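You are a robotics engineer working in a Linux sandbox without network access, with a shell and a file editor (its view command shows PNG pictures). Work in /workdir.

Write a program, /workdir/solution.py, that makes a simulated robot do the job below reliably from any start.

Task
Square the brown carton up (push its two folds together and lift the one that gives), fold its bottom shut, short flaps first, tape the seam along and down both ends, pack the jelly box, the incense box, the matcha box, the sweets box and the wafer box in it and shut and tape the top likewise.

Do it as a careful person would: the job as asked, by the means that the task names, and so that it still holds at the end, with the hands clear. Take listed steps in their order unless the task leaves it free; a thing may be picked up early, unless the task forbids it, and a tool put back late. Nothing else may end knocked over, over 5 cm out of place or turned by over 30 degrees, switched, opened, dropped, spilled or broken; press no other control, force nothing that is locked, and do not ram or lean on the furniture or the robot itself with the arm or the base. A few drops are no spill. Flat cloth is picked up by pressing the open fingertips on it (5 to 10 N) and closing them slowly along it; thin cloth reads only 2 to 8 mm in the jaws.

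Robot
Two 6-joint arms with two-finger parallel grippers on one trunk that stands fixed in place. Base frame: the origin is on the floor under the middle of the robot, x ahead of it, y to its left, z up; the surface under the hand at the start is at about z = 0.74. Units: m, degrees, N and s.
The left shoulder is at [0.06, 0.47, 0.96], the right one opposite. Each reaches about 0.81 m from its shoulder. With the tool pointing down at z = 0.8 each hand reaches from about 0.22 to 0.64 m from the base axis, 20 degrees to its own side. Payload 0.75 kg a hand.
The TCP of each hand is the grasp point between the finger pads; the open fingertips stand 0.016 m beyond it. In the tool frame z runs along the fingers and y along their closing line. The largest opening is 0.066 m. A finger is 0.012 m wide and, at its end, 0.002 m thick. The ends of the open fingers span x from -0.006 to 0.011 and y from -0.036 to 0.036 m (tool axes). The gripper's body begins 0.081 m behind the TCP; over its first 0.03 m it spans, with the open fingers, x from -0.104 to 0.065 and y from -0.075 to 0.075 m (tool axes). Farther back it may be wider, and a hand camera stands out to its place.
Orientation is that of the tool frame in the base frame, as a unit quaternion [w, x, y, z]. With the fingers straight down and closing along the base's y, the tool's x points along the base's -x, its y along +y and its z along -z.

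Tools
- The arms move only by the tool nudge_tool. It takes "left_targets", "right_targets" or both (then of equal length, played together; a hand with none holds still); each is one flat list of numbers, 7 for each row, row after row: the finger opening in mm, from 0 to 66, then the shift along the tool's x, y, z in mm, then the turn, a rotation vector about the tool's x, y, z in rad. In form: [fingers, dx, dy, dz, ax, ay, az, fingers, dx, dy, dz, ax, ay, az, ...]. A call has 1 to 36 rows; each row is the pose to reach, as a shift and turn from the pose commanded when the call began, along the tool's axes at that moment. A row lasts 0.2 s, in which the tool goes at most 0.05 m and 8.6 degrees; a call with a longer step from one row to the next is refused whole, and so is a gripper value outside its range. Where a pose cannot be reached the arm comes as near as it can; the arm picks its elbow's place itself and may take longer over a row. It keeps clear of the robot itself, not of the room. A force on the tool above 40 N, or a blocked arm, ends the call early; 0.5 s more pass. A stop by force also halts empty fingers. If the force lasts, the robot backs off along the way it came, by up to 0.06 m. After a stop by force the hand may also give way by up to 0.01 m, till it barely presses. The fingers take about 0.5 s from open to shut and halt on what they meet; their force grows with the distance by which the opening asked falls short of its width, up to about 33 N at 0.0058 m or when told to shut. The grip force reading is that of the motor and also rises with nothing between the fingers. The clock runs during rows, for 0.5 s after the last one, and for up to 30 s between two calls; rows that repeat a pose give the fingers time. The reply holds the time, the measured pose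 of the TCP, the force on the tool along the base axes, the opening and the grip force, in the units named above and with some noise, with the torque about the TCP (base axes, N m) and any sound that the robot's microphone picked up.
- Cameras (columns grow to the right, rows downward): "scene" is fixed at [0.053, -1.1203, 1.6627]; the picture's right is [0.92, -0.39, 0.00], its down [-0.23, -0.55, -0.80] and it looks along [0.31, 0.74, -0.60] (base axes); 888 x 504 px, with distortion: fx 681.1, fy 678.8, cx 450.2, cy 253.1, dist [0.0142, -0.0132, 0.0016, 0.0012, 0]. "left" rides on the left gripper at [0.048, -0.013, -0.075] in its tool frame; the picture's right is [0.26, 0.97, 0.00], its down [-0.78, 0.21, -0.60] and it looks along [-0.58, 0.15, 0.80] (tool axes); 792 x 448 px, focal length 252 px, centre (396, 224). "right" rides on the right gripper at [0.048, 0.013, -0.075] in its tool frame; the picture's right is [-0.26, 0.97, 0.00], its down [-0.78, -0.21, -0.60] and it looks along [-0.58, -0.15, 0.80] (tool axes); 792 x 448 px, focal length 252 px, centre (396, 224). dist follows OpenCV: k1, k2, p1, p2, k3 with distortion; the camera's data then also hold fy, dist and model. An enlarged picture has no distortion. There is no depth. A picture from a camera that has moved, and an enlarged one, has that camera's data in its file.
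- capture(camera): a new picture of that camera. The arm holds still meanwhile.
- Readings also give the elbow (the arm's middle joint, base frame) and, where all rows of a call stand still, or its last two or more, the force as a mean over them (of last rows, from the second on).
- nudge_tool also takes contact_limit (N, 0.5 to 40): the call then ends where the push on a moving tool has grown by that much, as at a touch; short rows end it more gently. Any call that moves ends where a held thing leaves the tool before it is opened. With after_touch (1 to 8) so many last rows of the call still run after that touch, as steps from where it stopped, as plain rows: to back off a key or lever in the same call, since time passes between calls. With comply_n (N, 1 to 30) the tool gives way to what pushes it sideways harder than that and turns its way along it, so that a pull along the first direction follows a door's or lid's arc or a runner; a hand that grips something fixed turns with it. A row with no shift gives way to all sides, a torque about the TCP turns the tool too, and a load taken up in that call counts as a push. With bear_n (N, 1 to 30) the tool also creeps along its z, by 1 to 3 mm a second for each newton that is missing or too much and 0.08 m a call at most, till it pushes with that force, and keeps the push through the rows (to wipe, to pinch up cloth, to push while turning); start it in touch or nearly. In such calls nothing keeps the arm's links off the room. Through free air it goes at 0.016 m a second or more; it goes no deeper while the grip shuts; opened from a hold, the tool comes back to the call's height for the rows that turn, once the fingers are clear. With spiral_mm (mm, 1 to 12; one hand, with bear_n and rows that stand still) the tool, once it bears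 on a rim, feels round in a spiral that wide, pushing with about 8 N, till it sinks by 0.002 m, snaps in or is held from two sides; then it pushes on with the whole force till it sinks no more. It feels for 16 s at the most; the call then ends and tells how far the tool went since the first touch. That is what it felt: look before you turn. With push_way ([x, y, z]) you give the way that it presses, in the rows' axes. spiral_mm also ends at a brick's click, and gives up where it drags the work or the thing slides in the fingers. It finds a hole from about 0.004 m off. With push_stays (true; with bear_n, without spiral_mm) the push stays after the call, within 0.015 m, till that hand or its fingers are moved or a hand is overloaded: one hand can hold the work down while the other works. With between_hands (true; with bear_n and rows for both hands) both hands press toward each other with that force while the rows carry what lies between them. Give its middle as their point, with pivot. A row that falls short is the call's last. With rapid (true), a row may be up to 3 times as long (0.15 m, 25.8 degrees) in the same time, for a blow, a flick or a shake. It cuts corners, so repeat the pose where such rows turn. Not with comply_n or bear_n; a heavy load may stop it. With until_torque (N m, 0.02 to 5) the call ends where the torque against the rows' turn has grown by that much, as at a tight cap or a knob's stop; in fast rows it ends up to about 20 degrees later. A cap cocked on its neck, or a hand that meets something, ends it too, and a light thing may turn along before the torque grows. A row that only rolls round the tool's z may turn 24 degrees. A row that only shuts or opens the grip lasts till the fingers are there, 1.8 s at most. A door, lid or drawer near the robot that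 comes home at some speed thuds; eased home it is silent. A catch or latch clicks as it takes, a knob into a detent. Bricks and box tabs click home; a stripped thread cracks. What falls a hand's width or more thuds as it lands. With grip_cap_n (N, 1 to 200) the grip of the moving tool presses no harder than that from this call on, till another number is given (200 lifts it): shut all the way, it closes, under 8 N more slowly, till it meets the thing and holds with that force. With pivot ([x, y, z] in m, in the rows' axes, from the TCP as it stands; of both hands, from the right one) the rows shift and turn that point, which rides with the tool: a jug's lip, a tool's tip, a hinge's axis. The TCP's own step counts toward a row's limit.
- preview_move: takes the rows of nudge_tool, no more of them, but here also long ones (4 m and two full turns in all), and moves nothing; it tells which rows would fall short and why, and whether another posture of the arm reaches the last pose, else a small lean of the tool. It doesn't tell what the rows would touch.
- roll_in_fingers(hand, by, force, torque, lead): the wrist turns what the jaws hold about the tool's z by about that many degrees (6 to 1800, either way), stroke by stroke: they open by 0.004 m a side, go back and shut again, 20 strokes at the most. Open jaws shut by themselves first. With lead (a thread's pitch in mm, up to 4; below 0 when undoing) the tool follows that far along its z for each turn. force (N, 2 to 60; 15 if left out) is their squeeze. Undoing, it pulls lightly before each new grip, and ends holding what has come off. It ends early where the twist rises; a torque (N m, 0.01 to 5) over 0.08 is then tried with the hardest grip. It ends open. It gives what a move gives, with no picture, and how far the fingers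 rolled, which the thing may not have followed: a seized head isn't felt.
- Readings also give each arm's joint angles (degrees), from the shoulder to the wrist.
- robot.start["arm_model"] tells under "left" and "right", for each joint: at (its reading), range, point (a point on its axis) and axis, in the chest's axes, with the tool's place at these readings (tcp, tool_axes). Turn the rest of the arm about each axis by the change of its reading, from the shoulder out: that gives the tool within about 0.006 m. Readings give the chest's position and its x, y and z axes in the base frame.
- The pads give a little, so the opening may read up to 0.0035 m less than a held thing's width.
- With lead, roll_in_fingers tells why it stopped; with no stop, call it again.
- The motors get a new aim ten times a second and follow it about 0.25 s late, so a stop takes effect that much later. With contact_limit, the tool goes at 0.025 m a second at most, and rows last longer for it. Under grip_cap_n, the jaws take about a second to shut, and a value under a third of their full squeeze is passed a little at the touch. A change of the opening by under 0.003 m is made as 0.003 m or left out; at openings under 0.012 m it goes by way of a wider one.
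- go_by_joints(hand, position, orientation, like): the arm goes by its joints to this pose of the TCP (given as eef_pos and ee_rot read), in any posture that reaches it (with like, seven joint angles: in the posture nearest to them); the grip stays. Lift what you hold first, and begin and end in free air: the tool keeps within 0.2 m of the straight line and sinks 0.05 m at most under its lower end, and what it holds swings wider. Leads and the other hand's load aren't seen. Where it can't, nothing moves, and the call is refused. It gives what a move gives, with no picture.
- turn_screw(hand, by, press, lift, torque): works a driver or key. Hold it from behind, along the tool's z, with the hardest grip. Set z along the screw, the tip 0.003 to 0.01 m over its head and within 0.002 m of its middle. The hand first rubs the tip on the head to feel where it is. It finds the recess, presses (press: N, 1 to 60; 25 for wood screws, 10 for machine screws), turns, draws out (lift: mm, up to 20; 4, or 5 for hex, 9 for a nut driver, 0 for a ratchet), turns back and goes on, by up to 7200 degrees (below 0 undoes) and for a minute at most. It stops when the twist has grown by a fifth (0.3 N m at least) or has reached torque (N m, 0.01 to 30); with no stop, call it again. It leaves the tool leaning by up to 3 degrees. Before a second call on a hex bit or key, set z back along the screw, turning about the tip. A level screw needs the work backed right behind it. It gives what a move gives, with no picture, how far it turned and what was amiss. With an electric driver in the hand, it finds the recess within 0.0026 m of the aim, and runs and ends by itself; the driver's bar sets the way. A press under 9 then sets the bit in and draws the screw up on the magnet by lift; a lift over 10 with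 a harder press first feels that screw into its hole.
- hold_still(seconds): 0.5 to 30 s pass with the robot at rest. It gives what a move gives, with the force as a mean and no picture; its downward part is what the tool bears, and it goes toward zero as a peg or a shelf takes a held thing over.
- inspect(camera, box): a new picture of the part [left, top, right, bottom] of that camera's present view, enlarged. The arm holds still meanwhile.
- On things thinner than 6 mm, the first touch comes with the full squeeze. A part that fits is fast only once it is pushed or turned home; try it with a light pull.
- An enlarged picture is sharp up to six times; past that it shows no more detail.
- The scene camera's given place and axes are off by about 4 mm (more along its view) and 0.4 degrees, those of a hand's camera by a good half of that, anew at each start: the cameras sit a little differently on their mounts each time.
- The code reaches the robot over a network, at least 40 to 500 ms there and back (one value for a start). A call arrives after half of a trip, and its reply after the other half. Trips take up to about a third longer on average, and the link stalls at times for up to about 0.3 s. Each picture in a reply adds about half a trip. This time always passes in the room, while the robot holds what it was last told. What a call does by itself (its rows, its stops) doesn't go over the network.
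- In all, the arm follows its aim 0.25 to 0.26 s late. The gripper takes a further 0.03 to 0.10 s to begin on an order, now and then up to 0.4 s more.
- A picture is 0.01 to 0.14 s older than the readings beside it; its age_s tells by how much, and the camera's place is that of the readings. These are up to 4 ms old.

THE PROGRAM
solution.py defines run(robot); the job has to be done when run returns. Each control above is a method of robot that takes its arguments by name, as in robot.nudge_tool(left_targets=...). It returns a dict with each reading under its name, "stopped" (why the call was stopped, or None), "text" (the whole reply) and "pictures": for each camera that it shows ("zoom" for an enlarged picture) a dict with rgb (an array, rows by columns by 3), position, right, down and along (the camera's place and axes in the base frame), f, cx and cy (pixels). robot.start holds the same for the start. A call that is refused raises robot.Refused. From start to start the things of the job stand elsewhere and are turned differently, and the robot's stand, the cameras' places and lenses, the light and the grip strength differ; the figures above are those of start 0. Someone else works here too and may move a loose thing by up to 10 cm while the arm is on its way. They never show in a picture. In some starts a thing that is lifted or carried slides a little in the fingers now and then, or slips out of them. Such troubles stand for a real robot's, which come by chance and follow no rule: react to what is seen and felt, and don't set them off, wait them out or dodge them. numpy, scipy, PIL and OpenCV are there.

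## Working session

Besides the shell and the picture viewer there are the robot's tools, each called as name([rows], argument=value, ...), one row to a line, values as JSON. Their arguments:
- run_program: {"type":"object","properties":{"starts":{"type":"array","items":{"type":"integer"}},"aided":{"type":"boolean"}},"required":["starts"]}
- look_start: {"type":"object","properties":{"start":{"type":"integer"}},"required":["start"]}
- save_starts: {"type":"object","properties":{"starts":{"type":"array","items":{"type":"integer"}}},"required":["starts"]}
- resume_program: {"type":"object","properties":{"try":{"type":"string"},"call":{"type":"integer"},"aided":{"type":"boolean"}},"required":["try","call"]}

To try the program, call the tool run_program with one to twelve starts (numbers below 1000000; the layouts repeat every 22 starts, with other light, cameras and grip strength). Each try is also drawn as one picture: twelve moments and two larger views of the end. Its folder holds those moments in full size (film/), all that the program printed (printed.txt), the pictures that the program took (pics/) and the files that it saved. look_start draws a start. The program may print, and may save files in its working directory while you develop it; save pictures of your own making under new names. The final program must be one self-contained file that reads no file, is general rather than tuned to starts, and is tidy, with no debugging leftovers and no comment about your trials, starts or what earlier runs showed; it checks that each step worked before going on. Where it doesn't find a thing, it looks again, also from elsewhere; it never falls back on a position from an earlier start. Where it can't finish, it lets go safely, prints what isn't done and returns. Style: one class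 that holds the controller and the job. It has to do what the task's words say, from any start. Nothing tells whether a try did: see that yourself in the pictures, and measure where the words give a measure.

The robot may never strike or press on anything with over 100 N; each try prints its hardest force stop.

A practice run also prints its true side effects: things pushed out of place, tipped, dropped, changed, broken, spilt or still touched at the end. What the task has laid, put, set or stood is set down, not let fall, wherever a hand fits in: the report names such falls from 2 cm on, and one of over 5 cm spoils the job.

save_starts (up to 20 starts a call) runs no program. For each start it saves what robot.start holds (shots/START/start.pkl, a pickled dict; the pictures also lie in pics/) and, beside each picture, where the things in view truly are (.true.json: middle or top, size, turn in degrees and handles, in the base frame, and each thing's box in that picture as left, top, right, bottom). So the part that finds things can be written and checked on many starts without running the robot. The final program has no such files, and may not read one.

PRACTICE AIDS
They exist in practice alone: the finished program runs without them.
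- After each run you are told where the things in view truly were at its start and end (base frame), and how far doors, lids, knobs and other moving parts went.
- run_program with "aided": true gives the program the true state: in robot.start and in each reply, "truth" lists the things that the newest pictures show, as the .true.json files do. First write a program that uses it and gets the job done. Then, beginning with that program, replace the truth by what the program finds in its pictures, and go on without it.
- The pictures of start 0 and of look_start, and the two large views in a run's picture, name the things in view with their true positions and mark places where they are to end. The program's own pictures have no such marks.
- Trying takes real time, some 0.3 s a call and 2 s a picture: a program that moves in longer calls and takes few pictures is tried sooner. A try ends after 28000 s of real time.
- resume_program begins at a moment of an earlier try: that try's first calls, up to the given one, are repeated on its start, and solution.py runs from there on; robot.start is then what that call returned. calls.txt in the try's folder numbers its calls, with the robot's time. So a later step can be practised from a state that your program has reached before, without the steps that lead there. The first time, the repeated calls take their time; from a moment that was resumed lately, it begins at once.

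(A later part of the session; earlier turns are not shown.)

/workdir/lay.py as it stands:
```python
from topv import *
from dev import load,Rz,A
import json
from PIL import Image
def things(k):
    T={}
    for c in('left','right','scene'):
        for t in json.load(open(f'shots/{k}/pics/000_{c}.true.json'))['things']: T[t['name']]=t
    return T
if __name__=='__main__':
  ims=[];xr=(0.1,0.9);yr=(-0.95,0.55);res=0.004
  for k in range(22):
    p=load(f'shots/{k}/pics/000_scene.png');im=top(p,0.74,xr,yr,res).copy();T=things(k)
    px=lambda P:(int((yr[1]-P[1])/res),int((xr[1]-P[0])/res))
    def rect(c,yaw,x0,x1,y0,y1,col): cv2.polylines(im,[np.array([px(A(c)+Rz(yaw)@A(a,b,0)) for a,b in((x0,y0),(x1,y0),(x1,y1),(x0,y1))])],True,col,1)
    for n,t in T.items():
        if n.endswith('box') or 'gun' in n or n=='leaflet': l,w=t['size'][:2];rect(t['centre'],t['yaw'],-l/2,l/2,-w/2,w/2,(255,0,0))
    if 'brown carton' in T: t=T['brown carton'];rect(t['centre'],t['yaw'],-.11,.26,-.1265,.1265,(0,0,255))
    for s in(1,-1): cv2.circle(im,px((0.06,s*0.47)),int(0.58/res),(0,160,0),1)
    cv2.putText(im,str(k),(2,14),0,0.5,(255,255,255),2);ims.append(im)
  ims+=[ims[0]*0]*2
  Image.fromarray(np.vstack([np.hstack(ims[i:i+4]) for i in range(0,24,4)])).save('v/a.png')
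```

```bash
cd /workdir && cat src/b_control.py
```

```text
class Packer:
    """The controller of both arms and their cameras, and the job."""

    def __init__(self, robot):
        self.robot = robot
        self.reply = robot.start
        self.random = np.random.default_rng(0)
        self.things, self.boxes = {}, {}
        self.flats, self.gauge = [], []
        self.lying = self.standing = self.carton = self.height = None
        self.taped, self.one_strip, self.sounds = False, False, []
        self.gun_home = self.gun_place = None
        self.gun_in_hand = held_gun(GUN_IN_HAND)
        self.scene_error = np.eye(4)
        self.tints = {camera: np.zeros((0, 2)) for camera in HANDS + ('scene',)}
        self.arms = {}
        for hand in HANDS:
            joints, camera = self.read_joints(hand), robot.start['pictures'][hand]
            self.arms[hand] = SimpleNamespace(
                joints=joints, rub=np.zeros(6), command=self.read_tool(hand), exact=False,
                opening=WIDE, load=[], errors=np.zeros(18),
                mount=inverse(self.read_tool(hand)) @ camera_frame(camera))

    # ------------------------------------------------------------ readings and kinematics

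    def read_joints(self, hand):
        return np.delete(vec(*self.reply[hand + '_joint angles']), 2)

    def read_tool(self, hand):
        rotation = Rotation.from_quat(np.roll(self.reply[hand + '_ee_rot'], -1)).as_matrix()
        return pose(self.reply[hand + '_eef_pos'], rotation)

    def read_opening(self, hand):
        return self.reply[hand + '_opening']

    @staticmethod
    def base_error(hand, errors):
        return pose(SHOULDER[hand] + errors[9:12], spin(errors[6:9])) @ pose(-SHOULDER[hand])

    def true_tool(self, hand, joints, errors=None):
        """Where the tool truly is when the joints read like this."""
        errors = self.arms[hand].errors if errors is None else errors
        return self.base_error(hand, errors) @ links(hand, joints + errors[:6])[2]

    def aim(self, hand):
        return self.true_tool(hand, self.arms[hand].joints)

    def tool(self, hand):
        joints = self.read_joints(hand)
        return self.true_tool(hand, joints) @ inverse(links(hand, joints)[2]) @ self.read_tool(hand)

    def postures(self, hand, tool):
        errors = self.arms[hand].errors
        return [joints - errors[:6]
                for joints in solve(hand, inverse(self.base_error(hand, errors)) @ tool)]

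    def trace(self, hand, joints, poses):
        """The postures that follow the poses from this one on, or None where there is a break."""
        path, least = [], min(slack(hand, joints) - 0.5, 0)
        for tool in poses:
            options = self.postures(hand, tool)
            if not options:
                return None
            nearest = min(options, key=lambda option: np.abs(option - joints).max())
            if np.abs(nearest - joints).max() > 70 or slack(hand, nearest) < least:
                return None
            joints = nearest
            path.append(joints)
        return path

    def entry(self, hand, way):
        """The slack along a way of poses and the posture in which it is best begun."""
        options = []
        for joints in self.postures(hand, way[0]):
            path = self.trace(hand, joints, filled(way))
            if path:
                least = min(min(slack(hand, q), abs(q[4])) for q in path)
                travel = np.abs(joints - self.arms[hand].joints).max()
                options.append((min(least, 12) - travel / 60, least, joints))
        return max(options, key=lambda option: option[0])[1:] if options else (-1, None)

    # ------------------------------------------------------------ motion

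    def call(self, control, **arguments):
        try:
            reply = getattr(self.robot, control)(**arguments)
        except self.robot.Refused as refusal:
            raise RuntimeError(f'{control} was refused: {refusal}') from refusal
        if 'left_eef_pos' in reply:
            self.reply = reply
        for heard in re.findall(r'heard: (.*)', reply['text']):
            self.sounds += heard.split(', ')
        return reply

    def wait(self, seconds):
        self.call('hold_still', seconds=seconds)

    @staticmethod
    def command_for(hand, joints, rub):
        """The posture to ask for, so that the soft joints come to rest in the given one."""
        return joints - sag(hand, joints) + rub * JOINT_FRICTION

    def lose_track(self, hand):
        """After a stop the robot holds the measured pose instead of the one asked for."""
        arm = self.arms[hand]
        arm.joints, arm.command, arm.exact = self.read_joints(hand), self.read_tool(hand), False

    def jump(self, hand, joints):
        """Go to a posture by the joints, which also ties the commanded pose down again."""
        arm = self.arms[hand]
        rub = np.clip(arm.rub + (joints - arm.joints) / 0.15, -1, 1)
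        asked = self.command_for(hand, joints, rub)
        command = links(hand, asked)[2]
        reply = self.call('go_by_joints', hand=hand, position=command[:3, 3].tolist(),
                          orientation=np.roll(Rotation.from_matrix(command[:3, :3]).as_quat(),
                                              1).tolist(),
                          like=np.insert(asked, 2, 0).tolist())
        if reply['stopped']:
            self.lose_track(hand)
            raise RuntimeError(f'the {hand} arm was stopped: {reply["stopped"]}')
        arm.joints, arm.rub, arm.command, arm.exact = joints, rub, command, True

    def play(self, paths, **options):
        """Run through equally long lists of postures, a row of 0.2 s for each."""
        last = {hand: (self.arms[hand].joints, self.arms[hand].command) for hand in paths}
        rubs = {hand: self.arms[hand].rub for hand in paths}
        begin, rows = {hand: last[hand][1] for hand in paths}, []
        for postures in zip(*paths.values()):
            commands = {}
            for hand, joints in zip(paths, postures):
                rubs[hand] = np.clip(rubs[hand] + (joints - last[hand][0]) / 0.15, -1, 1)
                commands[hand] = links(hand, self.command_for(hand, joints, rubs[hand]))[2]
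            count = max(steps(last[hand][1], commands[hand], 0.048, 8.3) for hand in paths)
            rows += zip(*(between(last[hand][1], commands[hand], count) for hand in paths))
            last = {hand: (joints, commands[hand]) for hand, joints in zip(paths, postures)}
        while rows:
            done = self.send(begin, rows[:36], options)
            begin, rows = dict(zip(paths, rows[done - 1])), rows[done:]
        for hand in paths:
            arm = self.arms[hand]
            (arm.joints, arm.command), arm.rub = last[hand], rubs[hand]

    def send(self, begin, rows, options):
        """Send rows of poses for the hands that are commanded to begin, and tell how many ran."""
        targets = {hand + '_targets': [
            float(value) for shift, turn in (offset(begin[hand], tool) for tool in poses)
            for value in (self.arms[hand].opening * 1000, *shift * 1000, *np.radians(turn))]
            for hand, poses in zip(begin, zip(*rows))}
        reply = self.call('nudge_tool', **targets, **options)
        if not reply['stopped'] and 'out of reach' not in reply['text']:
            return len(rows)
        short = re.search(r'row (\d+):[^;]*; short by ([\d.]+) m and ([\d.]+) deg', reply['text'])
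        if reply['stopped'] or not short or float(short[2]) > 0.006 or float(short[3]) > 5:
            for hand in begin:
                self.lose_track(hand)
            raise RuntimeError(f'a move was cut short: {reply["stopped"] or "out of reach"}')
        for hand in begin:
            self.arms[hand].exact = False
        return min(int(short[1]), len(rows), key=lambda count: sum(
            steps(tool, self.read_tool(hand), 0.002, 1) for hand, tool in zip(begin, rows[count - 1])))

    def follow(self, ways, speed=0.12, turn=30, hold=0):
        """Move the hands together in straight lines through their lists of poses."""
        ways = {hand: [self.aim(hand)] + list(way) for hand, way in ways.items()}
        counts = np.max([[steps(a, b, speed * 0.2, turn * 0.2) for a, b in zip(way, way[1:])]
                         for way in ways.values()], axis=0)
        paths = {}
        for hand, way in ways.items():
            poses = [tool for a, b, count in zip(way, way[1:], counts)
                     for tool in between(a, b, count)]
            path = self.trace(hand, self.arms[hand].joints, poses)
            if path is None:
                raise RuntimeError(f'the {hand} hand cannot reach {way[-1][:3, 3].round(3)}')
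            paths[hand] = path + path[-1:] * hold
        self.play(paths)

    def move(self, hand, *way, **options):
        self.follow({hand: way}, **options)

    def shift(self, hand, by, **options):
        self.move(hand, shifted(self.aim(hand), by), **options)

    def grip(self, hand, opening, **options):
        self.arms[hand].opening = opening
        self.play({hand: [self.arms[hand].joints] * 3}, **options)
        return self.read_opening(hand)

    # ------------------------------------------------------------ ways through free air

    def hulls(self, hand, joints, opening):
        upper, fore, _ = links(hand, joints)
        tool = self.true_tool(hand, joints)
        return ([apply(upper, UPPER_ARM_HULL), apply(fore, FOREARM_HULL)]
                + [apply(tool, hull) for hull in hand_hulls(hand, round(opening, 3))])

    def arm_points(self, hand, joints, opening=None):
        arm = self.arms[hand]
        load = placed(self.true_tool(hand, joints), arm.load)
        return np.concatenate(self.hulls(hand, joints, arm.opening if opening is None else opening)
                              + [outline_points([p], 4) for p in load])

    def obstacles(self, *ignored):
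        return [p for name, shape in self.things.items() if name not in ignored for p in shape]

    def room_for(self, hand, opening=None, ignored=(), alone=False):
        """A function that tells how much room the arm has in a posture."""
        other = cKDTree(self.arm_points(OTHER[hand], HOME if alone else self.arms[OTHER[hand]].joints))
        obstacles = self.obstacles(*ignored)

        def room(joints):
            points = self.arm_points(hand, joints, opening)
            return min(points[:, 2].min() - TABLE, distance(points, obstacles),
                       other.query(points, distance_upper_bound=0.1)[0].min() - 0.025,
                       slack(hand, joints) / 250)
        return room

    def is_open(self, hand, way, opening, ignored=(), least=0.002):
        """Whether the hand can follow the way with room to spare, once the other is at home."""
        if not all(self.postures(hand, tool) for tool in way):
            return False
        spare, joints = self.entry(hand, way)
        room = self.room_for(hand, opening, ignored, alone=True)
        return spare > 1 and all(room(q) >= least
                                 for q in reversed(self.trace(hand, joints, filled(way))))

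    def joint_line(self, hand, a, b):
        """Postures from a to b, close enough for one row each."""
        count = math.ceil(max(np.abs(b - a)[3:].max() / 8, np.abs(b - a)[:3].sum() / 6, 1))
        return list(np.linspace(a, b, count + 1)[1:])

    def route(self, hand, goal):
        """The corners of a short way to the goal posture that touches nothing."""
        start, room = self.arms[hand].joints, self.room_for(hand)
        ends = [(self.true_tool(hand, joints), room(joints)) for joints in (start, goal)]

        def is_free(joints):
            place = self.true_tool(hand, joints)[:3, 3]
            return room(joints) >= min(0.02, *(has - 0.003 + 0.15 * norm(place - tool[:3, 3])
                                               for tool, has in ends))

        nodes = [start, goal]
        for joints, (tool, _) in zip((start, goal), ends):
            inward = unit((SHOULDER[hand] - tool[:3, 3]) * (1, 1, 0))
            for by in (0.06 * Z, 0.14 * Z, 0.1 * Z + 0.08 * inward, 0.22 * Z + 0.15 * inward,
                       -0.08 * tool[:3, 2]):
                nodes += self.trace(hand, joints, [shifted(tool, by)]) or []
            nodes += [np.r_[joints[0], HOME[1:3], joints[3:]], np.r_[HOME[:3], joints[3:]]]
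        nodes += [start + (goal - start) * self.random.uniform()
                  + self.random.normal((0, -20, 0, 0, 0, 0), 20) for _ in range(25)]
        nodes[2:] = [joints for joints in nodes[2:] if abs(joints[4]) > 12]
        queue, reached = [(0.0, 0.0, (0,))], set()
        weights = vec(1, 1, 1, 0.5, 0.6, 0.3)
        while queue:
            _, cost, trail = heapq.heappop(queue)
            here = nodes[trail[-1]]
            if trail[-1] in reached or len(trail) > 1 and not all(
                    map(is_free, reversed(self.joint_line(hand, nodes[trail[-2]], here)))):
                continue
            if trail[-1] == 1:
                return [nodes[k] for k in trail]
            reached.add(trail[-1])
            for k in set(range(len(nodes))) - reached:
                further = cost + norm((nodes[k] - here) * weights) + 5
                heapq.heappush(queue, (further + norm((goal - nodes[k]) * weights), further,
                                       trail + (k,)))
        raise RuntimeError(f'there is no free way for the {hand} arm')

    def travel(self, hand, goal, opening=None):
        """Go through free air to a posture, by another way if the robot balks at the first."""
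        arm = self.arms[hand]
        arm.opening = arm.opening if opening is None else opening
        try:
            self.run_route(hand, self.route(hand, goal))
        except RuntimeError:
            if self.reply['stopped']:
                raise
            for posture in (np.r_[HOME[:3], arm.joints[3:]], np.r_[HOME[:3], goal[3:]], goal):
                self.run_route(hand, self.route(hand, posture))
        if not arm.load and abs(self.read_opening(hand) - arm.opening) > 0.004:
            self.grip(hand, arm.opening)

    def run_route(self, hand, corners):
        self.play({hand: [joints for a, b in zip(corners, corners[1:])
                          for joints in self.joint_line(hand, a, b)] + corners[-1:]})
        if np.abs(self.read_joints(hand) - corners[-1]).max() > 8:
            self.lose_track(hand)
            self.jump(hand, corners[-1])
        elif not self.arms[hand].exact:
            with contextlib.suppress(RuntimeError):
                self.jump(hand, corners[-1])

    def enter(self, ways, opening=None):
        """Bring each hand to the first pose of its way, in a posture that can follow the way."""
        postures = {hand: self.entry(hand, way)[1] for hand, way in ways.items()}
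        for hand, joints in postures.items():
            if joints is None:
                raise RuntimeError(f'the way from {ways[hand][0][:3, 3].round(3)} is out of '
                                   f'reach for the {hand} hand')
        for hand, joints in postures.items():
            self.travel(hand, joints, opening)

    def go_home(self, *hands, posture=HOME):
        for hand in hands:
            if np.abs(self.arms[hand].joints - posture).max() > 1:
                self.travel(hand, posture)

    def withdraw(self, hand):
        """Take a hand back and up, away from what it may touch."""
        tool = self.aim(hand)
        back, inward = -tool[:3, 2], unit((SHOULDER[hand] - tool[:3, 3]) * (1, 1, 0))
        for by in (0.08 * unit(back + Z), 0.08 * unit(back + Z + inward), 0.05 * Z, 0.04 * back):
            if self.trace(hand, self.arms[hand].joints, between(tool, shifted(tool, by), 4)):
                return self.shift(hand, by, speed=0.08)
        return None

    def let_go(self, hand):
        """Set down what a hand holds, where it is, and open the fingers."""
        arm = self.arms[hand]
        if arm.load and self.read_opening(hand) > 0.01:
            lowest = outline_points(placed(self.aim(hand), arm.load))[:, 2].min()
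            room = max(distance(self.aim(hand)[None, :3, 3] * (1, 1, 0) + TABLE * Z, self.obstacles()), 0)
            with contextlib.suppress(RuntimeError):
                self.shift(hand, (room > 0) * min(TABLE - lowest, 0) * Z, speed=0.05)
        arm.load = []
        self.grip(hand, min(self.read_opening(hand) + 0.016, WIDE), grip_cap_n=200)

    def recover(self, trouble):
        """Let go of all but the tape gun, and take both hands away from the work."""
        print('Trouble:', trouble)
        for hand in HANDS:
            with contextlib.suppress(RuntimeError):
                if hand == 'left' or not self.has_gun():
                    self.let_go(hand)
        for hand in HANDS:
            with contextlib.suppress(RuntimeError):
                if self.room_for(hand)(self.arms[hand].joints) < 0.015:
                    self.withdraw(hand)

    # ------------------------------------------------------------ cameras

    def true_camera(self, hand, joints, given, errors=None):
        """Where a hand's camera truly is, from the place that the robot gives for it."""
        errors = self.arms[hand].errors if errors is None else errors
        return (self.true_tool(hand, joints, errors) @ inverse(links(hand, joints)[2]) @ given
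                @ pose(errors[15:], spin(errors[12:15])))

    def picture(self, camera):
        """A new picture, with the camera's true place and the arms masked out."""
        shot = self.call('capture', camera=camera)['pictures'][camera]
        view = SimpleNamespace(
            name=camera, given=camera_frame(shot), pose=camera_frame(shot), rgb=shot['rgb'],
            focal=vec(shot['f'], shot.get('fy', shot['f'])), centre=vec(shot['cx'], shot['cy']),
            dist=shot.get('dist'))
        if camera in HANDS:
            view.joints = self.read_joints(camera)
            view.pose = self.true_camera(camera, view.joints, view.given)
        else:
            view.pose = self.scene_error @ view.given
        hulls = []
        for hand in HANDS:
            pieces = self.hulls(hand, self.read_joints(hand), max(self.read_opening(hand), 0))
            hulls += pieces[:6] if hand == camera else pieces
        develop(view, hulls)
        if len(self.tints[camera]) < 4000:
            self.tints[camera] = np.r_[self.tints[camera], table_tints(view, self.obstacles('room'))]
        view.table = commonest(self.tints[camera])
        return view

    def viewpoints(self, hand, target, way, pitch, reach, spread=1.0, count=60):
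        """Free postures in which the camera looks at the target, each with its distance from
        the wish to look toward the bearing way, down by pitch and from so far away."""
        mount, room, found = self.arms[hand].mount, self.room_for(hand), []
        sight = axes(vec(0, -0.48, 1), X)
        for _ in range(count * 30):
            miss = self.random.normal(0, spread, 3)
            down = np.clip(pitch + 8 * miss[1], 30, 89)
            ray = heading(way + 15 * miss[0]) * cos(down) - Z * sin(down)
            eye = target - ray * reach * (1 + 0.07 * miss[2])
            camera = pose(eye, axes(ray, heading(self.random.uniform(0, 360))) @ sight.T)
            found += [(norm(miss), joints) for joints in self.postures(hand, camera @ inverse(mount))
                      if abs(joints[4]) > 15 and slack(hand, joints) > 6 and room(joints) > 0.024]
            if len(found) >= count:
                break
        return found

    def look(self, hand, target, way, pitch, reach, spread=1.0):
        """Take a picture of the target with a hand's camera."""
        arm = self.arms[hand]
        options = (self.viewpoints(hand, target, way, pitch, reach, spread)
                   or self.viewpoints(hand, target, way, pitch, reach * 1.3, 3.0))
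        if not options:
            raise RuntimeError(f'the {hand} hand finds no place from which to look')
        _, joints = min(options, key=lambda o: o[0] / spread + np.abs(o[1] - arm.joints).max() / 60)
        self.travel(hand, joints, None if arm.load else WIDE)
        return self.picture(hand)

    def overviews(self, *targets):
        """Pictures of the table from ever other places, each hand at home before the next."""
        self.go_home(*HANDS, posture=ASIDE)
        yield self.picture('scene')
        for target in targets:
            for hand in sorted(HANDS, key=lambda hand: norm(target - SHOULDER[hand])):
                self.go_home(OTHER[hand])
                yield self.look(hand, target, bearing(target - SHOULDER[hand]), 60, 0.45, 1.5)
```

```bash
cd /workdir && cat runs/085_start4/solution.py; cat dry.py; cat lab.py; cat src/z_job.py
```

```text
import sys;sys.path.insert(0,'/workdir')
from lab import *
def rake(s,hand,n,t,press,pull,inset=0.004):
    b=s.boxes[n];s.go_home(OTHER[hand]);s.is_unmoved(hand,n);b=s.boxes[n];out=unit((b.frame[:3,3]-SHOULDER[hand])*(1,1,0));h=b.size[2]
    o=min((h-0.011)/sin(t),0.05);loc=np.abs(out@b.frame[:3,:3])[:2]+1e-6;edge=(np.divide(b.size[:2],2)/loc).min()
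    P=b.frame[:3,3]+Z*h/2+out*min(o*cos(t)-inset-0.006*loc.min()/loc.max()-edge,0.006);ways=[]
    for side in(1,-1):
        R=axes(out*sin(t)-Z*cos(t),side*cross(Z,out));T=tips_at(P-(out*cos(t)+Z*sin(t))*o/2-0.003*R[:,0],R,0.016)
        ways.append([shifted(T,.06*Z-.05*out),shifted(T,.015*Z-.008*out),shifted(T,-press*Z),shifted(T,-press*Z-pull*out),shifted(T,.06*Z-(pull+.02)*out)])
    w=s.best_way(hand,ways,o,n);print(n,'t',t,'o',round(o*1000),'open',s.is_open(hand,w,o,[n]),'P',fm((P-b.frame[:3,3])@out*1000));s.enter({hand:w},o);s.move(hand,w[1]);s.move(hand,w[2],speed=.04,hold=1)
    t0=s.now[n+' box']
    def show(): t=s.now[n+' box'];print('  box',fm((vec(*t['centre'])-t0['centre'])@out*1000),t['yaw'],'tilt',t['tilt'],'hand dz',fm((s.tool(hand)-s.aim(hand))[2,3]*1000),'dr',fm((s.tool(hand)-w[2])[:3,3]@out*1000))
    show()
    for T in between(w[2],w[3],3): s.move(hand,T,speed=.04);show()
    s.move(hand,w[4]);s.note_box(n,b.size,vec(*s.now[n+' box']['centre'][:2],s.now[n+' box']['yaw']))
def run(robot):
    sys.stdout=open('log.txt','w',buffering=1);s=Lab(robot,'078_start4:found')
    for a in(('right','matcha',38,.003,.03),('right','matcha',38,.008,.03),('right','matcha',28,.005,.045),('left','wafer',38,.005,.045)):
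        try: rake(s,*a)
        except RuntimeError as e: s.recover(e)
from lab import *
from lay import things
def layout(k):
    T={}
    for j in (k,k+22):
        if j<40: T.update(things(j))
    return T
class Dry(Packer):
    def __init__(s,k,d=(0,0)):
        super().__init__(Fake(k));s.T=T=layout(k);s.log=[]
        s.go_home(*HANDS)
        for n in BOXES: t=T[n+' box'];s.note_box(n,BOXES[n],vec(*np.add(t['centre'][:2],d),t['yaw']))
        f=s.find_flat([s.picture('scene')]) if 'brown carton' not in T else vec(*T['brown carton']['centre'][:2],T['brown carton']['yaw'])
        s.flats=[f];s.things['carton']=lying_carton(f)
        v=s.picture('scene');sc,card=search(standing_card, vec(0.72, -0.25, 0), (0.12, 0.33, 18), (0.01, 0.02, 6), [v]);s.things['card']=standing_card(card-(0.01,0,0))
    def review_boxes(s,h,n): return True
    def recover(s,t): raise t
    def check_hold(s,h,n): pass
    def shift_box(s,n,h,g,p):
        z=g[:3,2];s.log.append(f'{n[0]}{h[0].upper()}{np.degrees(np.arctan2(z[0],-z[2])):.0f}/{np.degrees(np.arcsin(z[1])):.0f}'+('' if p[1]>0.2 else '>'));super().shift_box(n,h,g,p)
    def sweep_box(s,n,h,w,p): s.log.append(f'{n[0]}{h[0].upper()}~{fm((p-s.boxes[n].values)*(1000,1000,1))}');super().sweep_box(n,h,w,p)
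    def tug_box(s,n,h,g,p): s.log.append(f'{n[0]}{h[0].upper()}~tug{gtext(g)}:{norm(p)*1000:.0f}');super().tug_box(n,h,g,p)
if __name__=='__main__':
  for k,d in itertools.product(map(int,sys.argv[1:]),((0.008,-0.008),(0.008,0.008))):
    t0=time.time();s=Dry(k,d)
    try: s.clear_boxes();e=''
    except RuntimeError as x: e=x
    print(k,*[x for x in s.log if x[-3:]!='0/0' and ('~' in x or '>' in x)],e,f'cpu {time.time()-t0:.0f} sim {s.robot.t:.0f}',flush=True)
"dev harness: logs calls, pictures and truth around prog.Packer"
import sys,pickle,time,glob,traceback
sys.path.insert(0,'/workdir')
from prog import *
import prog
np.set_printoptions(precision=4,suppress=True,linewidth=170)
fm=lambda v,n=0:'None' if v is None else ','.join(f'{x:.{n}f}' for x in np.ravel(v))
class Lab(Packer):
    quiet=False
    def __init__(s,robot,state=None):
        if state:
            r,t=state.split(':');s.__dict__.update(pickle.load(open(glob.glob(f'/workdir/runs/{r}{"" if "_" in r else "_*"}/st_{t}.pkl')[0],'rb')));s.robot=robot;s.sounds=[]
            for b in s.boxes.values(): b.base=getattr(b,'base',TABLE)
        else:
            s.n=0;s.T={};s.now={};s.k=0;s.note(robot.start);super().__init__(robot)
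    def note(s,r):
        if 'truth' in r: s.now={t['name'].replace('brown carton ',''):t for t in r['truth']};s.T.update(s.now)
        for l in r['text'].split('\n'):
            if any(k in l.lower() for k in('sound','heard','stop','short')) and not l.startswith('stops so') and not(s.quiet and set(l.replace(',','').split()[1:])=={'rip'}): print(f'   !{s.n}',l[:170])
    def call(s,control,**a):
        s.n+=1
        try: r=super().call(control,**a)
        except RuntimeError:
            if 'like' in a: print('   refused',s.n,a['hand'],fm(s.read_joints(a['hand'])),'->',fm(np.delete(a['like'],2)),'at',fm(s.reply[a['hand']+'_eef_pos'],3),'->',fm(a['position'],3))
            raise
        s.note(r)
        if 'out of reach' in r['text'] or r.get('stopped'): print('     q',*[fm(s.read_joints(h))+' F'+fm(r[h+'_ft_force']) for h in HANDS if h+'_targets' in a])
        return r
    def picture(s,camera):
        v=super().picture(camera);d={k:x for k,x in vars(v).items() if k in('name','given','pose','rgb','focal','centre','dist','joints','table')}
        d['mask']=np.packbits(np.isnan(v.log[...,0]));d['truth']=dict(s.T);d['now']=list(s.now);d['call']=s.n;d['tag']=getattr(s,'tag','')
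        pickle.dump(d,open(f'v{s.n:04d}_{camera}.pkl','wb'));return v
    def save(s,name):
        pickle.dump({k:v for k,v in vars(s).items() if k!='robot'},open(f'st_{name}.pkl','wb'));print(f'[{name} call {s.n} t={s.reply["clock"]:.0f}]')
def loadv(f):
    d=pickle.load(open(f,'rb'));v=SimpleNamespace(**d);v.log=np.log(v.rgb.astype(np.float32)+6);v.log[np.unpackbits(v.mask)[:v.log[...,0].size].reshape(v.log.shape[:2])>0]=np.nan;v.file=f
    v.soft=cv2.GaussianBlur(v.log,(0,0),1.0);v.tint=v.soft@np.float32([[1,1],[-1.9,0],[0.9,-1]]);return v
def views(run,pat='*'):
    V=[loadv(f) for f in sorted(glob.glob(f'/workdir/runs/{run}{"" if "_" in run else "_*"}/v{pat}.pkl'))];t={}
    for v in V:
        if not hasattr(v,'table'):
            L=t.setdefault(v.name,[])
            if len(L)<5: L.append(commonest(table_tints(v,[])))
            v.table=np.median(L,axis=0)
    return V
def draw(v,shape,others=(),col=(0,0,255),im=None):
    im=v.rgb.copy() if im is None else im
    for u in project(v,rims(shape)[0][seen_rims(v,shape,list(others))]):
        if np.abs(u).max()<3000: cv2.circle(im,(int(u[0]*4-2),int(u[1]*4-2)),3,col,-1,cv2.LINE_AA,2)
    return im
def sheet(ims,cols=3,w=528,crop=None):
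    from PIL import Image
    ims=[i[crop[1]:crop[3],crop[0]:crop[2]] if crop else i for i in ims];h=int(w*ims[0].shape[0]/ims[0].shape[1]);ims=[cv2.resize(i,(w,h),interpolation=cv2.INTER_AREA) for i in ims];ims+=[ims[0]*0]*(-len(ims)%cols)
    Image.fromarray(np.vstack([np.hstack(ims[k:k+cols]) for k in range(0,len(ims),cols)])).save('/workdir/v/a.png')
class Fake:
    "kinematic stand-in for the robot"
    class Refused(Exception): pass
    def __init__(s,k):
        s.start=pickle.load(open(f'/workdir/shots/{k}/start.pkl','rb'));s.r={k:v for k,v in s.start.items() if k!='pictures'};s.r['text']='';s.t=0
        s.q={h:np.delete(vec(*s.r[h+'_joint angles']),2) for h in HANDS};s.mount={h:inverse(links(h,s.q[h])[2])@camera_frame(s.start['pictures'][h]) for h in HANDS}
    def out(s):
        for h in HANDS:
            q=s.q[h]+sag(h,s.q[h]);T=links(h,q)[2];s.r[h+'_joint angles']=list(np.insert(q,2,0));s.r[h+'_eef_pos']=list(T[:3,3]);s.r[h+'_ee_rot']=list(np.roll(Rotation.from_matrix(T[:3,:3]).as_quat(),1))
        s.r['clock']=s.t;return dict(s.r)
    def go_by_joints(s,hand,position,orientation,like): q=np.delete(vec(*like),2);s.t+=1+np.abs(q-s.q[hand]).max()/45;s.q[hand]=q;return s.out()
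    def hold_still(s,seconds): s.t+=seconds;return s.out()
    def nudge_tool(s,**a):
        for h in HANDS:
            if h+'_targets' in a:
                T=links(h,s.q[h])[2];rows=np.reshape(a[h+'_targets'],(-1,7))
                for r in rows: s.q[h]=min(solve(h,T@pose(r[1:4]/1000,spin(np.degrees(r[4:])))),key=lambda q:np.abs(q-s.q[h]).max())
                s.r[h+'_opening']=r[0]/1000
        s.t+=0.2*len(rows)+0.8;return s.out()
    def capture(s,camera):
        p=dict(s.start['pictures'][camera])
        if camera in HANDS: T=links(camera,s.q[camera]+sag(camera,s.q[camera]))[2]@s.mount[camera];p.update(position=T[:3,3],right=T[:3,0],down=T[:3,1],along=T[:3,2])
        return dict(pictures={camera:p},text='')
def cal(k):
    V=views(f'065_start{k}');s=Packer(Fake(k));E,flat=pickle.load(open(f'runs/065_start{k}/cal.pkl','rb'))
    for h in HANDS: s.arms[h].errors=E[h] if isinstance(E,dict) else E[HANDS.index(h)]
    for v in V[1:]: v.pose=s.true_camera(v.name,v.joints,v.given)
    return s,V,flat
def cparts(w,fl={}):
    TH=BOARD;e=vec(cos(w),0,sin(w));c0=vec(-.11,0,TH/2);c1=vec(.11,0,TH/2);c2=c1+.15*e;c3=c0+.15*e;out={}
    for n,a,b,hh in(('front',c0,c1,.0505),('right',c1,c2,.0465),('back',c2,c3,.0505),('left',c3,c0,.0465)):
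        t=unit(b-a);inn=np.cross(t,Y);m=(a+b)/2-inn*TH/2;out[n+' wall' if n!='front' else 'brown carton']=m
        for e_,sg in(('top',1),('bottom',-1)):
            k=f'{n} {e_} flap';f=fl.get(k,0);out[k]=m+vec(0,sg*hh,0)+.0382*(vec(0,sg,0)*cos(f)+inn*sin(f))
    return out
def ctrue(N,w0=90):
    "true carton from truth: root, axes, corner, middle"
    w=next((t['now'] if n!='back wall' else 180-t['now'] for n,t in N.items() if n.endswith('wall')),w0)
    P=cparts(w,{n:t['now'] for n,t in N.items() if 'flap' in n});ks=[k for k in P if k in N]
    if len(ks)<3: return None
    A=np.array([P[k] for k in ks]);B=np.array([N[k]['centre'] for k in ks]);R=Rotation.align_vectors(B-B.mean(0),A-A.mean(0))[0].as_matrix();c=B.mean(0)-R@A.mean(0)
    return c,R,w,c+R@vec(.075*cos(w),0,.075*sin(w)+BOARD/2)
def ctext(N):
    r=ctrue(N)
    if r is None: return 'unseen'
    c,R,w,m=r;up=int(np.abs(R[2]).argmax())
    return (f'root {fm(c[:2]*1000)}' if up==2 else f'mid {fm(m*1000)}')+f' yaw {bearing(R[:,0]):.1f} {"-+"[int(R[2,up]>0)]}{"uvn"[up]} tilt {np.degrees(np.arccos(abs(R[2,up]))):.0f} w {w:.0f} '+' '.join(f"{''.join(x[0] for x in n.split()[:2])}={t['now']:.0f}" for n,t in sorted(N.items()) if 'flap' in n and abs(t['now'])>2.5)
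def traced(cls,names):
    "print a line after each of these methods"
    for name,show in names.items():
        def wrapm(f,name,show):
            def g(s,*a,**k):
                try: r=f(s,*a,**k)
                except RuntimeError as e: print(f'#{s.n} {name} RAISED {e}');raise
                x=show(s,r,*a)
                if x is not None: print(f'#{s.n} {name} {x}')
                return r
            return g
        setattr(cls,name,wrapm(getattr(cls,name),name,show))
def boxerr(s,n):
    t=s.T.get(n+' box');b=s.boxes[n]
    return f"{fm((b.values[:2]-t['centre'][:2])*1000)},{wrap(b.values[2]-t['yaw'],180):.0f}"+(f" tilt{t['tilt']}" if t['tilt'] else '') if t else '?'
def gtext(g): z=g[:3,2];return f'{np.degrees(np.arctan2(z[0],-z[2])):.0f}/{np.degrees(np.arcsin(z[1])):.0f}'
traced(Lab,{'shift_box':lambda s,r,n,h,g,p:f'{n} {h[0]} {gtext(g)} off {fm((s.boxes[n].values-p)[:2]*1000)},{wrap((s.boxes[n].values-p)[2],180):.0f} err {boxerr(s,n)}',
 'sweep_box':lambda s,r,n,h,w,p:f'{n} {h[0]} off {fm((s.boxes[n].values-p)[:2]*1000)},{wrap((s.boxes[n].values-p)[2],180):.0f} err {boxerr(s,n)}',
 'tug_box':lambda s,r,n,h,g,p:f'{n} {h[0]} {gtext(g)} pull {fm(p*1000)} now {fm(s.boxes[n].values*(1000,1000,1))} err {boxerr(s,n)}',
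 'find_boxes':lambda s,r,*N:' '.join(f'{n[0]}:{boxerr(s,n)}' for n in N),
 'see_lying':lambda s,r,*a:f'{fm(s.lying*(1000,1000,1,1))} | {ctext(s.now)}','calibrate':lambda s,r,*a:f'{fm(s.lying*(1000,1000,1,1),1)} | {ctext(s.now)}'})

def strue(N,old):
    "truth as standing values"
    r=ctrue(N,old[3])
    if r is None: return None
    c,R,w,m=r
    if abs(R[2,1])<.9: return None
    end='top' if R[2,1]>0 else 'bottom';yaw=bearing(R[:,0]);v=vec(m[0],m[1],yaw,w if end=='bottom' else 180-w,*[np.nan]*4)
    if wrap(yaw+65)**2>8100: v[2]=wrap(yaw+180)
    for n,t in N.items():
        if n.endswith(end+' flap'):
            P=cparts(w);o=R@(P[n.split()[0]+' wall' if not n.startswith('front') else 'brown carton']-vec(.075*cos(w),0,.075*sin(w)));v[4+int(round((bearing(o)-v[2]+90)/90))%4]=t['now']
    return v
def _see(s,f=Lab.see_standing):
    s.tag=dict(height=s.height,before=s.standing.copy(),others=s.obstacles('carton'));f(s);s.tag='';t=strue(s.now,s.standing)
    if t is None: print(f'#{s.n} see',fm(s.standing*SC),'|',ctext(s.now));return
    t=np.where(np.isnan(t),s.standing,t);print(f'#{s.n} true',fm(t*SC),'err',fm((s.standing-t)*SC),f'score {SCORES[-1]:.0f}','taped'*s.taped,'' if abs(ctrue(s.now)[1][2,1])>.997 else ctext(s.now))
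    if getattr(s,'cheat',0): s.note_standing(s.height,t-s.bias)
SC=vec(1000,1000,1,1,1,1,1,1);Lab.see_standing=_see;Lab.bias=0
def why(s,h,way):
    "postures along a way, both branches, ignoring slack"
    P=filled(way)
    for q in s.postures(h,way[0]):
        o=[]
        for T in P:
            S=s.postures(h,T)
            if not S: o.append('OUT '+fm(T[:3,3]*1000));break
            q1=min(S,key=lambda x:np.abs(x-q).max());j=np.abs(q1-q).max();q=q1
            if any(T is W or np.allclose(T,W,atol=1e-6) for W in way): o.append(f'{slack(h,q):.0f}'+(f'({fm(q)})' if slack(h,q)<3 or abs(q[4])<5 else ''))
            if j>70: o.append('JUMP')
        print(h,*o)

def gtrue(s):
    "true gun in the right hand: H (mm), theta, a"
    g=s.now.get('red tape gun')
    if not g: return 'gun unseen'
    B=inverse(s.tool('right'));H=apply(B,vec(*g['handles'][0]));v=apply(B,vec(*g['centre']))-H
    return f"H {fm(H*1000)} th {np.degrees(np.arctan2(v[0],v[2])):.1f} a {np.degrees(np.arcsin(abs(v[1])/norm(v)))-10:.1f} o {s.read_opening('right')*1000:.1f}"
def btrue(s,n):
    t=s.now.get(n+' box')
    return f"{n} {fm(apply(inverse(s.carton),vec(*t['centre']))*1000)} yaw {wrap(t['yaw']-s.standing[2]-90,180):.0f} tilt {t['tilt']}" if t else n+' unseen'
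traced(Lab,{'see_held_gun':lambda s,r,*a:gtrue(s)+f' est {fm(s.gun_in_hand[:3,3]*1000)} {bearing(s.gun_in_hand[[2,0],0]):.1f}','tail_length':lambda s,r,h:f'{h} {r*1000:.0f}','find_gun':lambda s,r:gerr(s),'put_gun_back':lambda s,r:'','see_packed':lambda s,r:'; '.join(btrue(s,k)+' e'+boxerr(s,k) for k in BOXES if s.boxes[k].base>TABLE)+' | '+ctext(s.now)+' est '+fm(s.standing*SC),
 'wedge_short_flaps':lambda s,r,*a:ctext(s.now)})
Lab.quiet=True
traced(Lab,{'roll_tape':lambda s,r,n:n+' '+''.join(x[0] for x in r)})

SCORES=[];_ms=prog.match_standing
def _m(*a):
    r=_ms(*a);SCORES.append(r[0])
    if r[0]<=90: print('   low score',round(r[0]))
    return r
prog.match_standing=_m
def gerr(s):
    g=s.T.get('red tape gun');return f"at {fm(s.gun_home[:2,3]*1000)},{bearing(s.gun_home[:,0]):.0f} true {fm(vec(*g['handles'][0])*1000)},{g['yaw']} tilt {g['tilt']}"
NAMES='found parked stand shut taped over packed shut2 done'.split()
def _stages(s,f=Lab.stages):
    def saving(step,name):
        def g(): step();s.save(name)
        return g
    S=[(t,saving(step,n)) for (t,step),n in zip(f(s),NAMES)];return S[s.first:s.last]
Lab.stages=_stages
def main(robot,state=None,last=None,cls=Lab,first=None,**flags):
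    "run the job with the log in a file"
    out=sys.stdout;sys.stdout=open('log.txt','w',buffering=1);t0=time.process_time()
    try:
        s=cls(robot,state);s.__dict__.update(flags)
        s.first=NAMES.index(first) if first else NAMES.index(state.split(':')[1])+1 if state else 0;s.last=NAMES.index(last)+1 if last else None
        s.work()
    except Exception: traceback.print_exc(file=sys.stdout)
    finally: sys.stdout.close();sys.stdout=out
    L=open('log.txt').read().strip().split('\n');print(L[-1][:150],'| troubles',sum(l.startswith('Trouble') for l in L),f'cpu {time.process_time()-t0:.0f}')

    # ------------------------------------------------------------ the job

    def stages(self):
        return [('finding the things', self.survey),
                ('setting the boxes aside', self.park_boxes),
                ('squaring the carton up', self.set_up_carton),
                ('folding the bottom shut', self.shut_end),
                ('taping the bottom', self.tape_end),
                ('turning the carton over', self.turn_over),
                ('packing the boxes', self.pack),
                ('folding the top shut', self.shut_end),
                ('taping the top', self.tape_end)]

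    def clear_away(self):
        """Put the gun back, and take the empty hands away from the table."""
        with contextlib.suppress(RuntimeError, TimeoutError):
            self.stow_gun()
        for hand in HANDS:
            with contextlib.suppress(RuntimeError):
                if self.arms[hand].load:
                    self.let_go(hand)
                self.go_home(hand)

    def work(self):
        """Go through the stages, each at most three times, and tell what is left undone."""
        stages, failures = self.stages(), 0
        while stages and failures < 3:
            try:
                stages[0][1]()
                stages, failures = stages[1:], 0
            except RuntimeError as trouble:
                self.recover(trouble)
                failures += 1
            except TimeoutError as trouble:
                self.recover(trouble)
                break
        self.clear_away()
        if stages:
            print('Not done:', ', '.join(title for title, _ in stages))
        else:
            print('The carton is packed and taped.')


def run(robot):
    Packer(robot).work()
```

```bash
cd /workdir && cat src/i_pack.py; grep -n "load\|let_go" src/[cfgh]_*.py
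```

```text
    # ------------------------------------------------------------ turning over and packing

    @staticmethod
    def at_end(hand, tilt, press):
        """Open fingers against the hand's own end wall, around a point on the carton's axis."""
        out = SIDE[hand] * X
        rotation = leaning(-out, -tilt)
        return tips_at(out * (0.1145 - press) - 0.003 * rotation[:, 0], rotation, 0.016)

    def turning_way(self, hand, place, roll):
        """A hand's way when the carton is lifted by its ends and rolled over about its length."""
        def at(height, turned, tilt, press=0.01):
            return level(*place, height) @ pose((0, 0, 0), spin(turned * X)) @ self.at_end(hand, tilt, press)
        first, last = at(0.832, 0, 79, -0.02), at(0.829, roll, 98, -0.02)
        return [shifted(first, 0.1 * Z), first, at(0.832, 0, 79), at(0.872, 0, 85),
                *(at(0.955, turned, 90) for turned in np.linspace(0, roll, 7)),
                at(0.869, roll, 98), at(0.829, roll, 98), last, shifted(last, 0.14 * Z)]

    def roll_carton(self):
        """Roll the carton from its open flaps onto its taped bottom."""
        places = [vec(x, y, -90) for y in (-0.09, -0.11, -0.13, -0.15) for x in (0.37, 0.39)]
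        self.bring_carton(next((place for place in places if all(
            self.is_open(hand, self.turning_way(hand, place, -180), WIDE, ['carton']) for hand in HANDS)),
            places[-1]))
        ways = {hand: self.turning_way(hand, self.standing[:3], -180) for hand in HANDS}
        self.enter(ways, WIDE)
        self.stretch(ways, 1, 2)
        self.stretch(ways, 2, 3, speed=0.04)
        self.stretch(ways, 3, 13, speed=0.06, turn=35)
        self.note_standing(UPRIGHT, vec(*self.standing[:3], 90, 0, 0, 0, 0))
        self.stretch(ways, 13, 14, speed=0.04)
        self.stretch(ways, 14)

    def turn_over(self):
        self.persist('turn the carton over', self.roll_carton, lambda: self.height == UPRIGHT)

    def splay_long_flaps(self):
        """Bend both long flaps outward at once, to make room for a hand between them."""
        ways = {}
        for hand, name in zip(HANDS, ('far', 'near')):
            rotation = leaning(-SIDE[hand] * X, -35)
            arc = [self.at_flap(name, angle, rotation, 0.055, -0.008, -SIDE[hand] * 0.01)
                   for angle in (18, 0, -25, -50, -75, -40, -10)]
            ways[hand] = [shifted(arc[0], 0.06 * Z), *arc,
                          shifted(arc[-1], 0.08 * Z + 0.06 * SIDE[hand] * self.carton[:3, 0])]
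        self.enter(ways, 0)
        self.stretch(ways, 1, 6, speed=0.05)
        self.wait(3)
        self.expect(near=-30, far=-30)
        self.stretch(ways, 6, speed=0.08)

    def over_floor(self, along, above):
        """The left hand upright in the carton, its tips so far along it and above its floor."""
        return self.carton @ tips_at(vec(along, -0.008, above - SHORT_HINGE + 0.0015), leaning(-Y, 0))

    def in_carton(self, name):
        """How far along and across the carton a box lies, and how far it is from lying across."""
        box = self.boxes[name]
        return (*apply(inverse(self.carton), box.frame[:3, 3])[:2],
                wrap(box.values[2] - self.standing[2] - 90, 180))

    def is_inside(self, name):
        return name in self.things and self.boxes[name].base > TABLE

    def is_packed(self, name):
        miss = self.in_carton(name)[0] - PACKING[name][0]
        return self.is_inside(name) and abs(miss) < (0.007 if abs(PACKING[name][0]) > 0.05 else 0.012)

    def see_packed(self):
        """Look into the carton from above, and find the boxes in it and those that got lost."""
        hover = self.over_floor(-0.002, 0.195) @ pose((0, 0, 0), about_z(15))
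        self.enter({'left': [hover, self.over_floor(0, 0.02)]}, WIDE)
        views = [trace_lines(self.picture('left'))]
        found = search(functools.partial(standing_carton, UPRIGHT), self.standing, (0.1, 0.1, 12),
                       (0.008, 0.008, 4), views, self.obstacles('carton'), line_scores)[1]
        if not self.is_at(found[:3], 0.012):
            raise RuntimeError('the carton has moved')
        for name, box in list(self.boxes.items()):
            if self.is_inside(name):
                self.spot_box(name, views, box.values, (0.036, 0.06, 30), box.base, [box.size])
            elif name not in self.things:
                any(self.spot_box(name, views, self.standing[:3], (0.06, 0.1, 90), FLOOR + lift)
                    for lift in (0, 0.033))
        lost = [name for name in BOXES if name not in self.things]
        if lost:
            self.find_boxes(*lost)

    def pack_box(self, name):
        """Lay a box across the carton, as near to its place as the hand gets."""
        size, (along, lift) = self.boxes[name].size, PACKING[name]
        grips = [shifted(grip, (size[2] / 2 - 0.014) * Z) for grip in self.box_grips()[:2]]
        grip = next((grip for grip in grips if self.can_hold('left', name, self.boxes[name].values, grip)), None)
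        if grip is None:
            self.park_boxes([other for other in BOXES if not self.is_inside(other)])
            return
        if not self.take_box('left', name, grip):
            return
        self.shift('left', 0.06 * Z, speed=0.1)
        along, rest = np.clip(along, -0.028, 0.028), lift + size[2] - 0.014
        way = [self.over_floor(-0.02, 0.212), self.over_floor(min(along, 0.005), 0.11),
               self.over_floor(along, rest + 0.045), self.over_floor(along, rest + 0.004)]
        self.enter({'left': way})
        self.check_hold('left', name)
        self.picture('left')
        self.move('left', *way[1:3], speed=0.08)
        self.move('left', way[3], speed=0.04, hold=1)
        self.arms['left'].load = []
        self.note_box(name, size, vec(*way[3][:2, 3], self.standing[2] + 90), FLOOR + lift)
        self.grip('left', min(size[1] + 0.007, WIDE), grip_cap_n=200)
        self.move('left', way[2], speed=0.06)
        self.move('left', *way[1::-1])

    def steadying_way(self):
        """The right hand's way to the corner of a long flap, by which it holds the carton still."""
        ways = []
        for name, steep, side in itertools.product(('far', 'near'), (45, 60, 30), (1, -1)):
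            out, angle = Y if name == 'far' else -Y, self.flap(name)
            up = Z * cos(angle) - out * sin(angle)
            rotation = axes(-X * cos(steep) - up * sin(steep), side * up)
            pinch = self.at_flap(name, angle, rotation, 0.05, BOARD / 2, 0.08)
            ways.append([pinch @ pose(-0.07 * Z), pinch])
        return self.best_way('right', ways, 0.04)

    def push_box(self, name):
        """Push a packed box along the floor to its place, at the last by opening the fingers."""
        (along, across, _), goal, size = self.in_carton(name), PACKING[name][0], self.boxes[name].size
        side, rest = np.sign(goal - along), PACKING[name][1] + 0.022
        behind = np.clip(along - side * (size[1] / 2 + 0.018), -0.026, 0.026)
        face = goal - side * (size[1] / 2 + 0.006)
        reach = np.clip(face, -0.023, 0.023)
        steadying = self.steadying_way()
        self.enter({'right': steadying}, 0.04)
        self.move('right', steadying[1], speed=0.06)
        self.pinch_card('right')
        self.arms['left'].opening = 0
        self.move('left', self.over_floor(min(behind, 0.005), 0.11), self.over_floor(behind, rest + 0.045))
        self.move('left', self.over_floor(behind, rest), speed=0.06)
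        self.move('left', self.over_floor(reach, rest), speed=0.04)
        for opening in np.linspace(0, min(2 * abs(face - reach), WIDE), 5)[1:]:
            self.grip('left', opening)
        self.move('left', self.over_floor(reach - side * 0.004, rest + 0.045), speed=0.06)
        self.move('left', self.over_floor(0, 0.11), self.over_floor(-0.02, 0.212))
        self.grip('right', 0.03)
        self.move('right', steadying[0])
        self.note_box(name, size, self.boxes[name].values + (goal - along) * self.carton[:3, 0],
                      self.boxes[name].base)

    def open_top(self):
        self.bring_carton(BENCH[UPRIGHT])
        self.persist('splay the long flaps', self.splay_long_flaps,
                     lambda: max(self.flap('near'), self.flap('far')) < -20)

    def pack(self):
        """Pack the boxes, four side by side and one on top, clear of the flaps' way."""
        self.open_top()
        steps_taken, lost = collections.Counter(), False
        for _ in range(30):
            try:
                if lost:
                    self.see_standing()
                    self.open_top()
                    self.see_packed()
                lost = False
                name = next((name for name in PACKING if not self.is_packed(name)
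                             and not (self.is_inside(name) and steps_taken[name] >= 3)), None)
                if name is None:
                    break
                if self.is_inside(name):
                    steps_taken[name] += 1
                    self.push_box(name)
                else:
                    self.pack_box(name)
                self.see_packed()
            except RuntimeError as trouble:
                self.recover(trouble)
                lost = True
        else:
            raise TimeoutError('not all of the boxes are in the carton')
        for name in BOXES:
            del self.things[name]
src/h_tape.py:38:        self.arms['right'].load = placed(self.gun_in_hand, GUN + GUN_NOSE)
src/h_tape.py:41:        return len(self.arms['right'].load) > 1 and 0.012 < self.read_opening('right') < 0.028
src/h_tape.py:67:        self.arms['right'].load, self.gun_place = [], None
```

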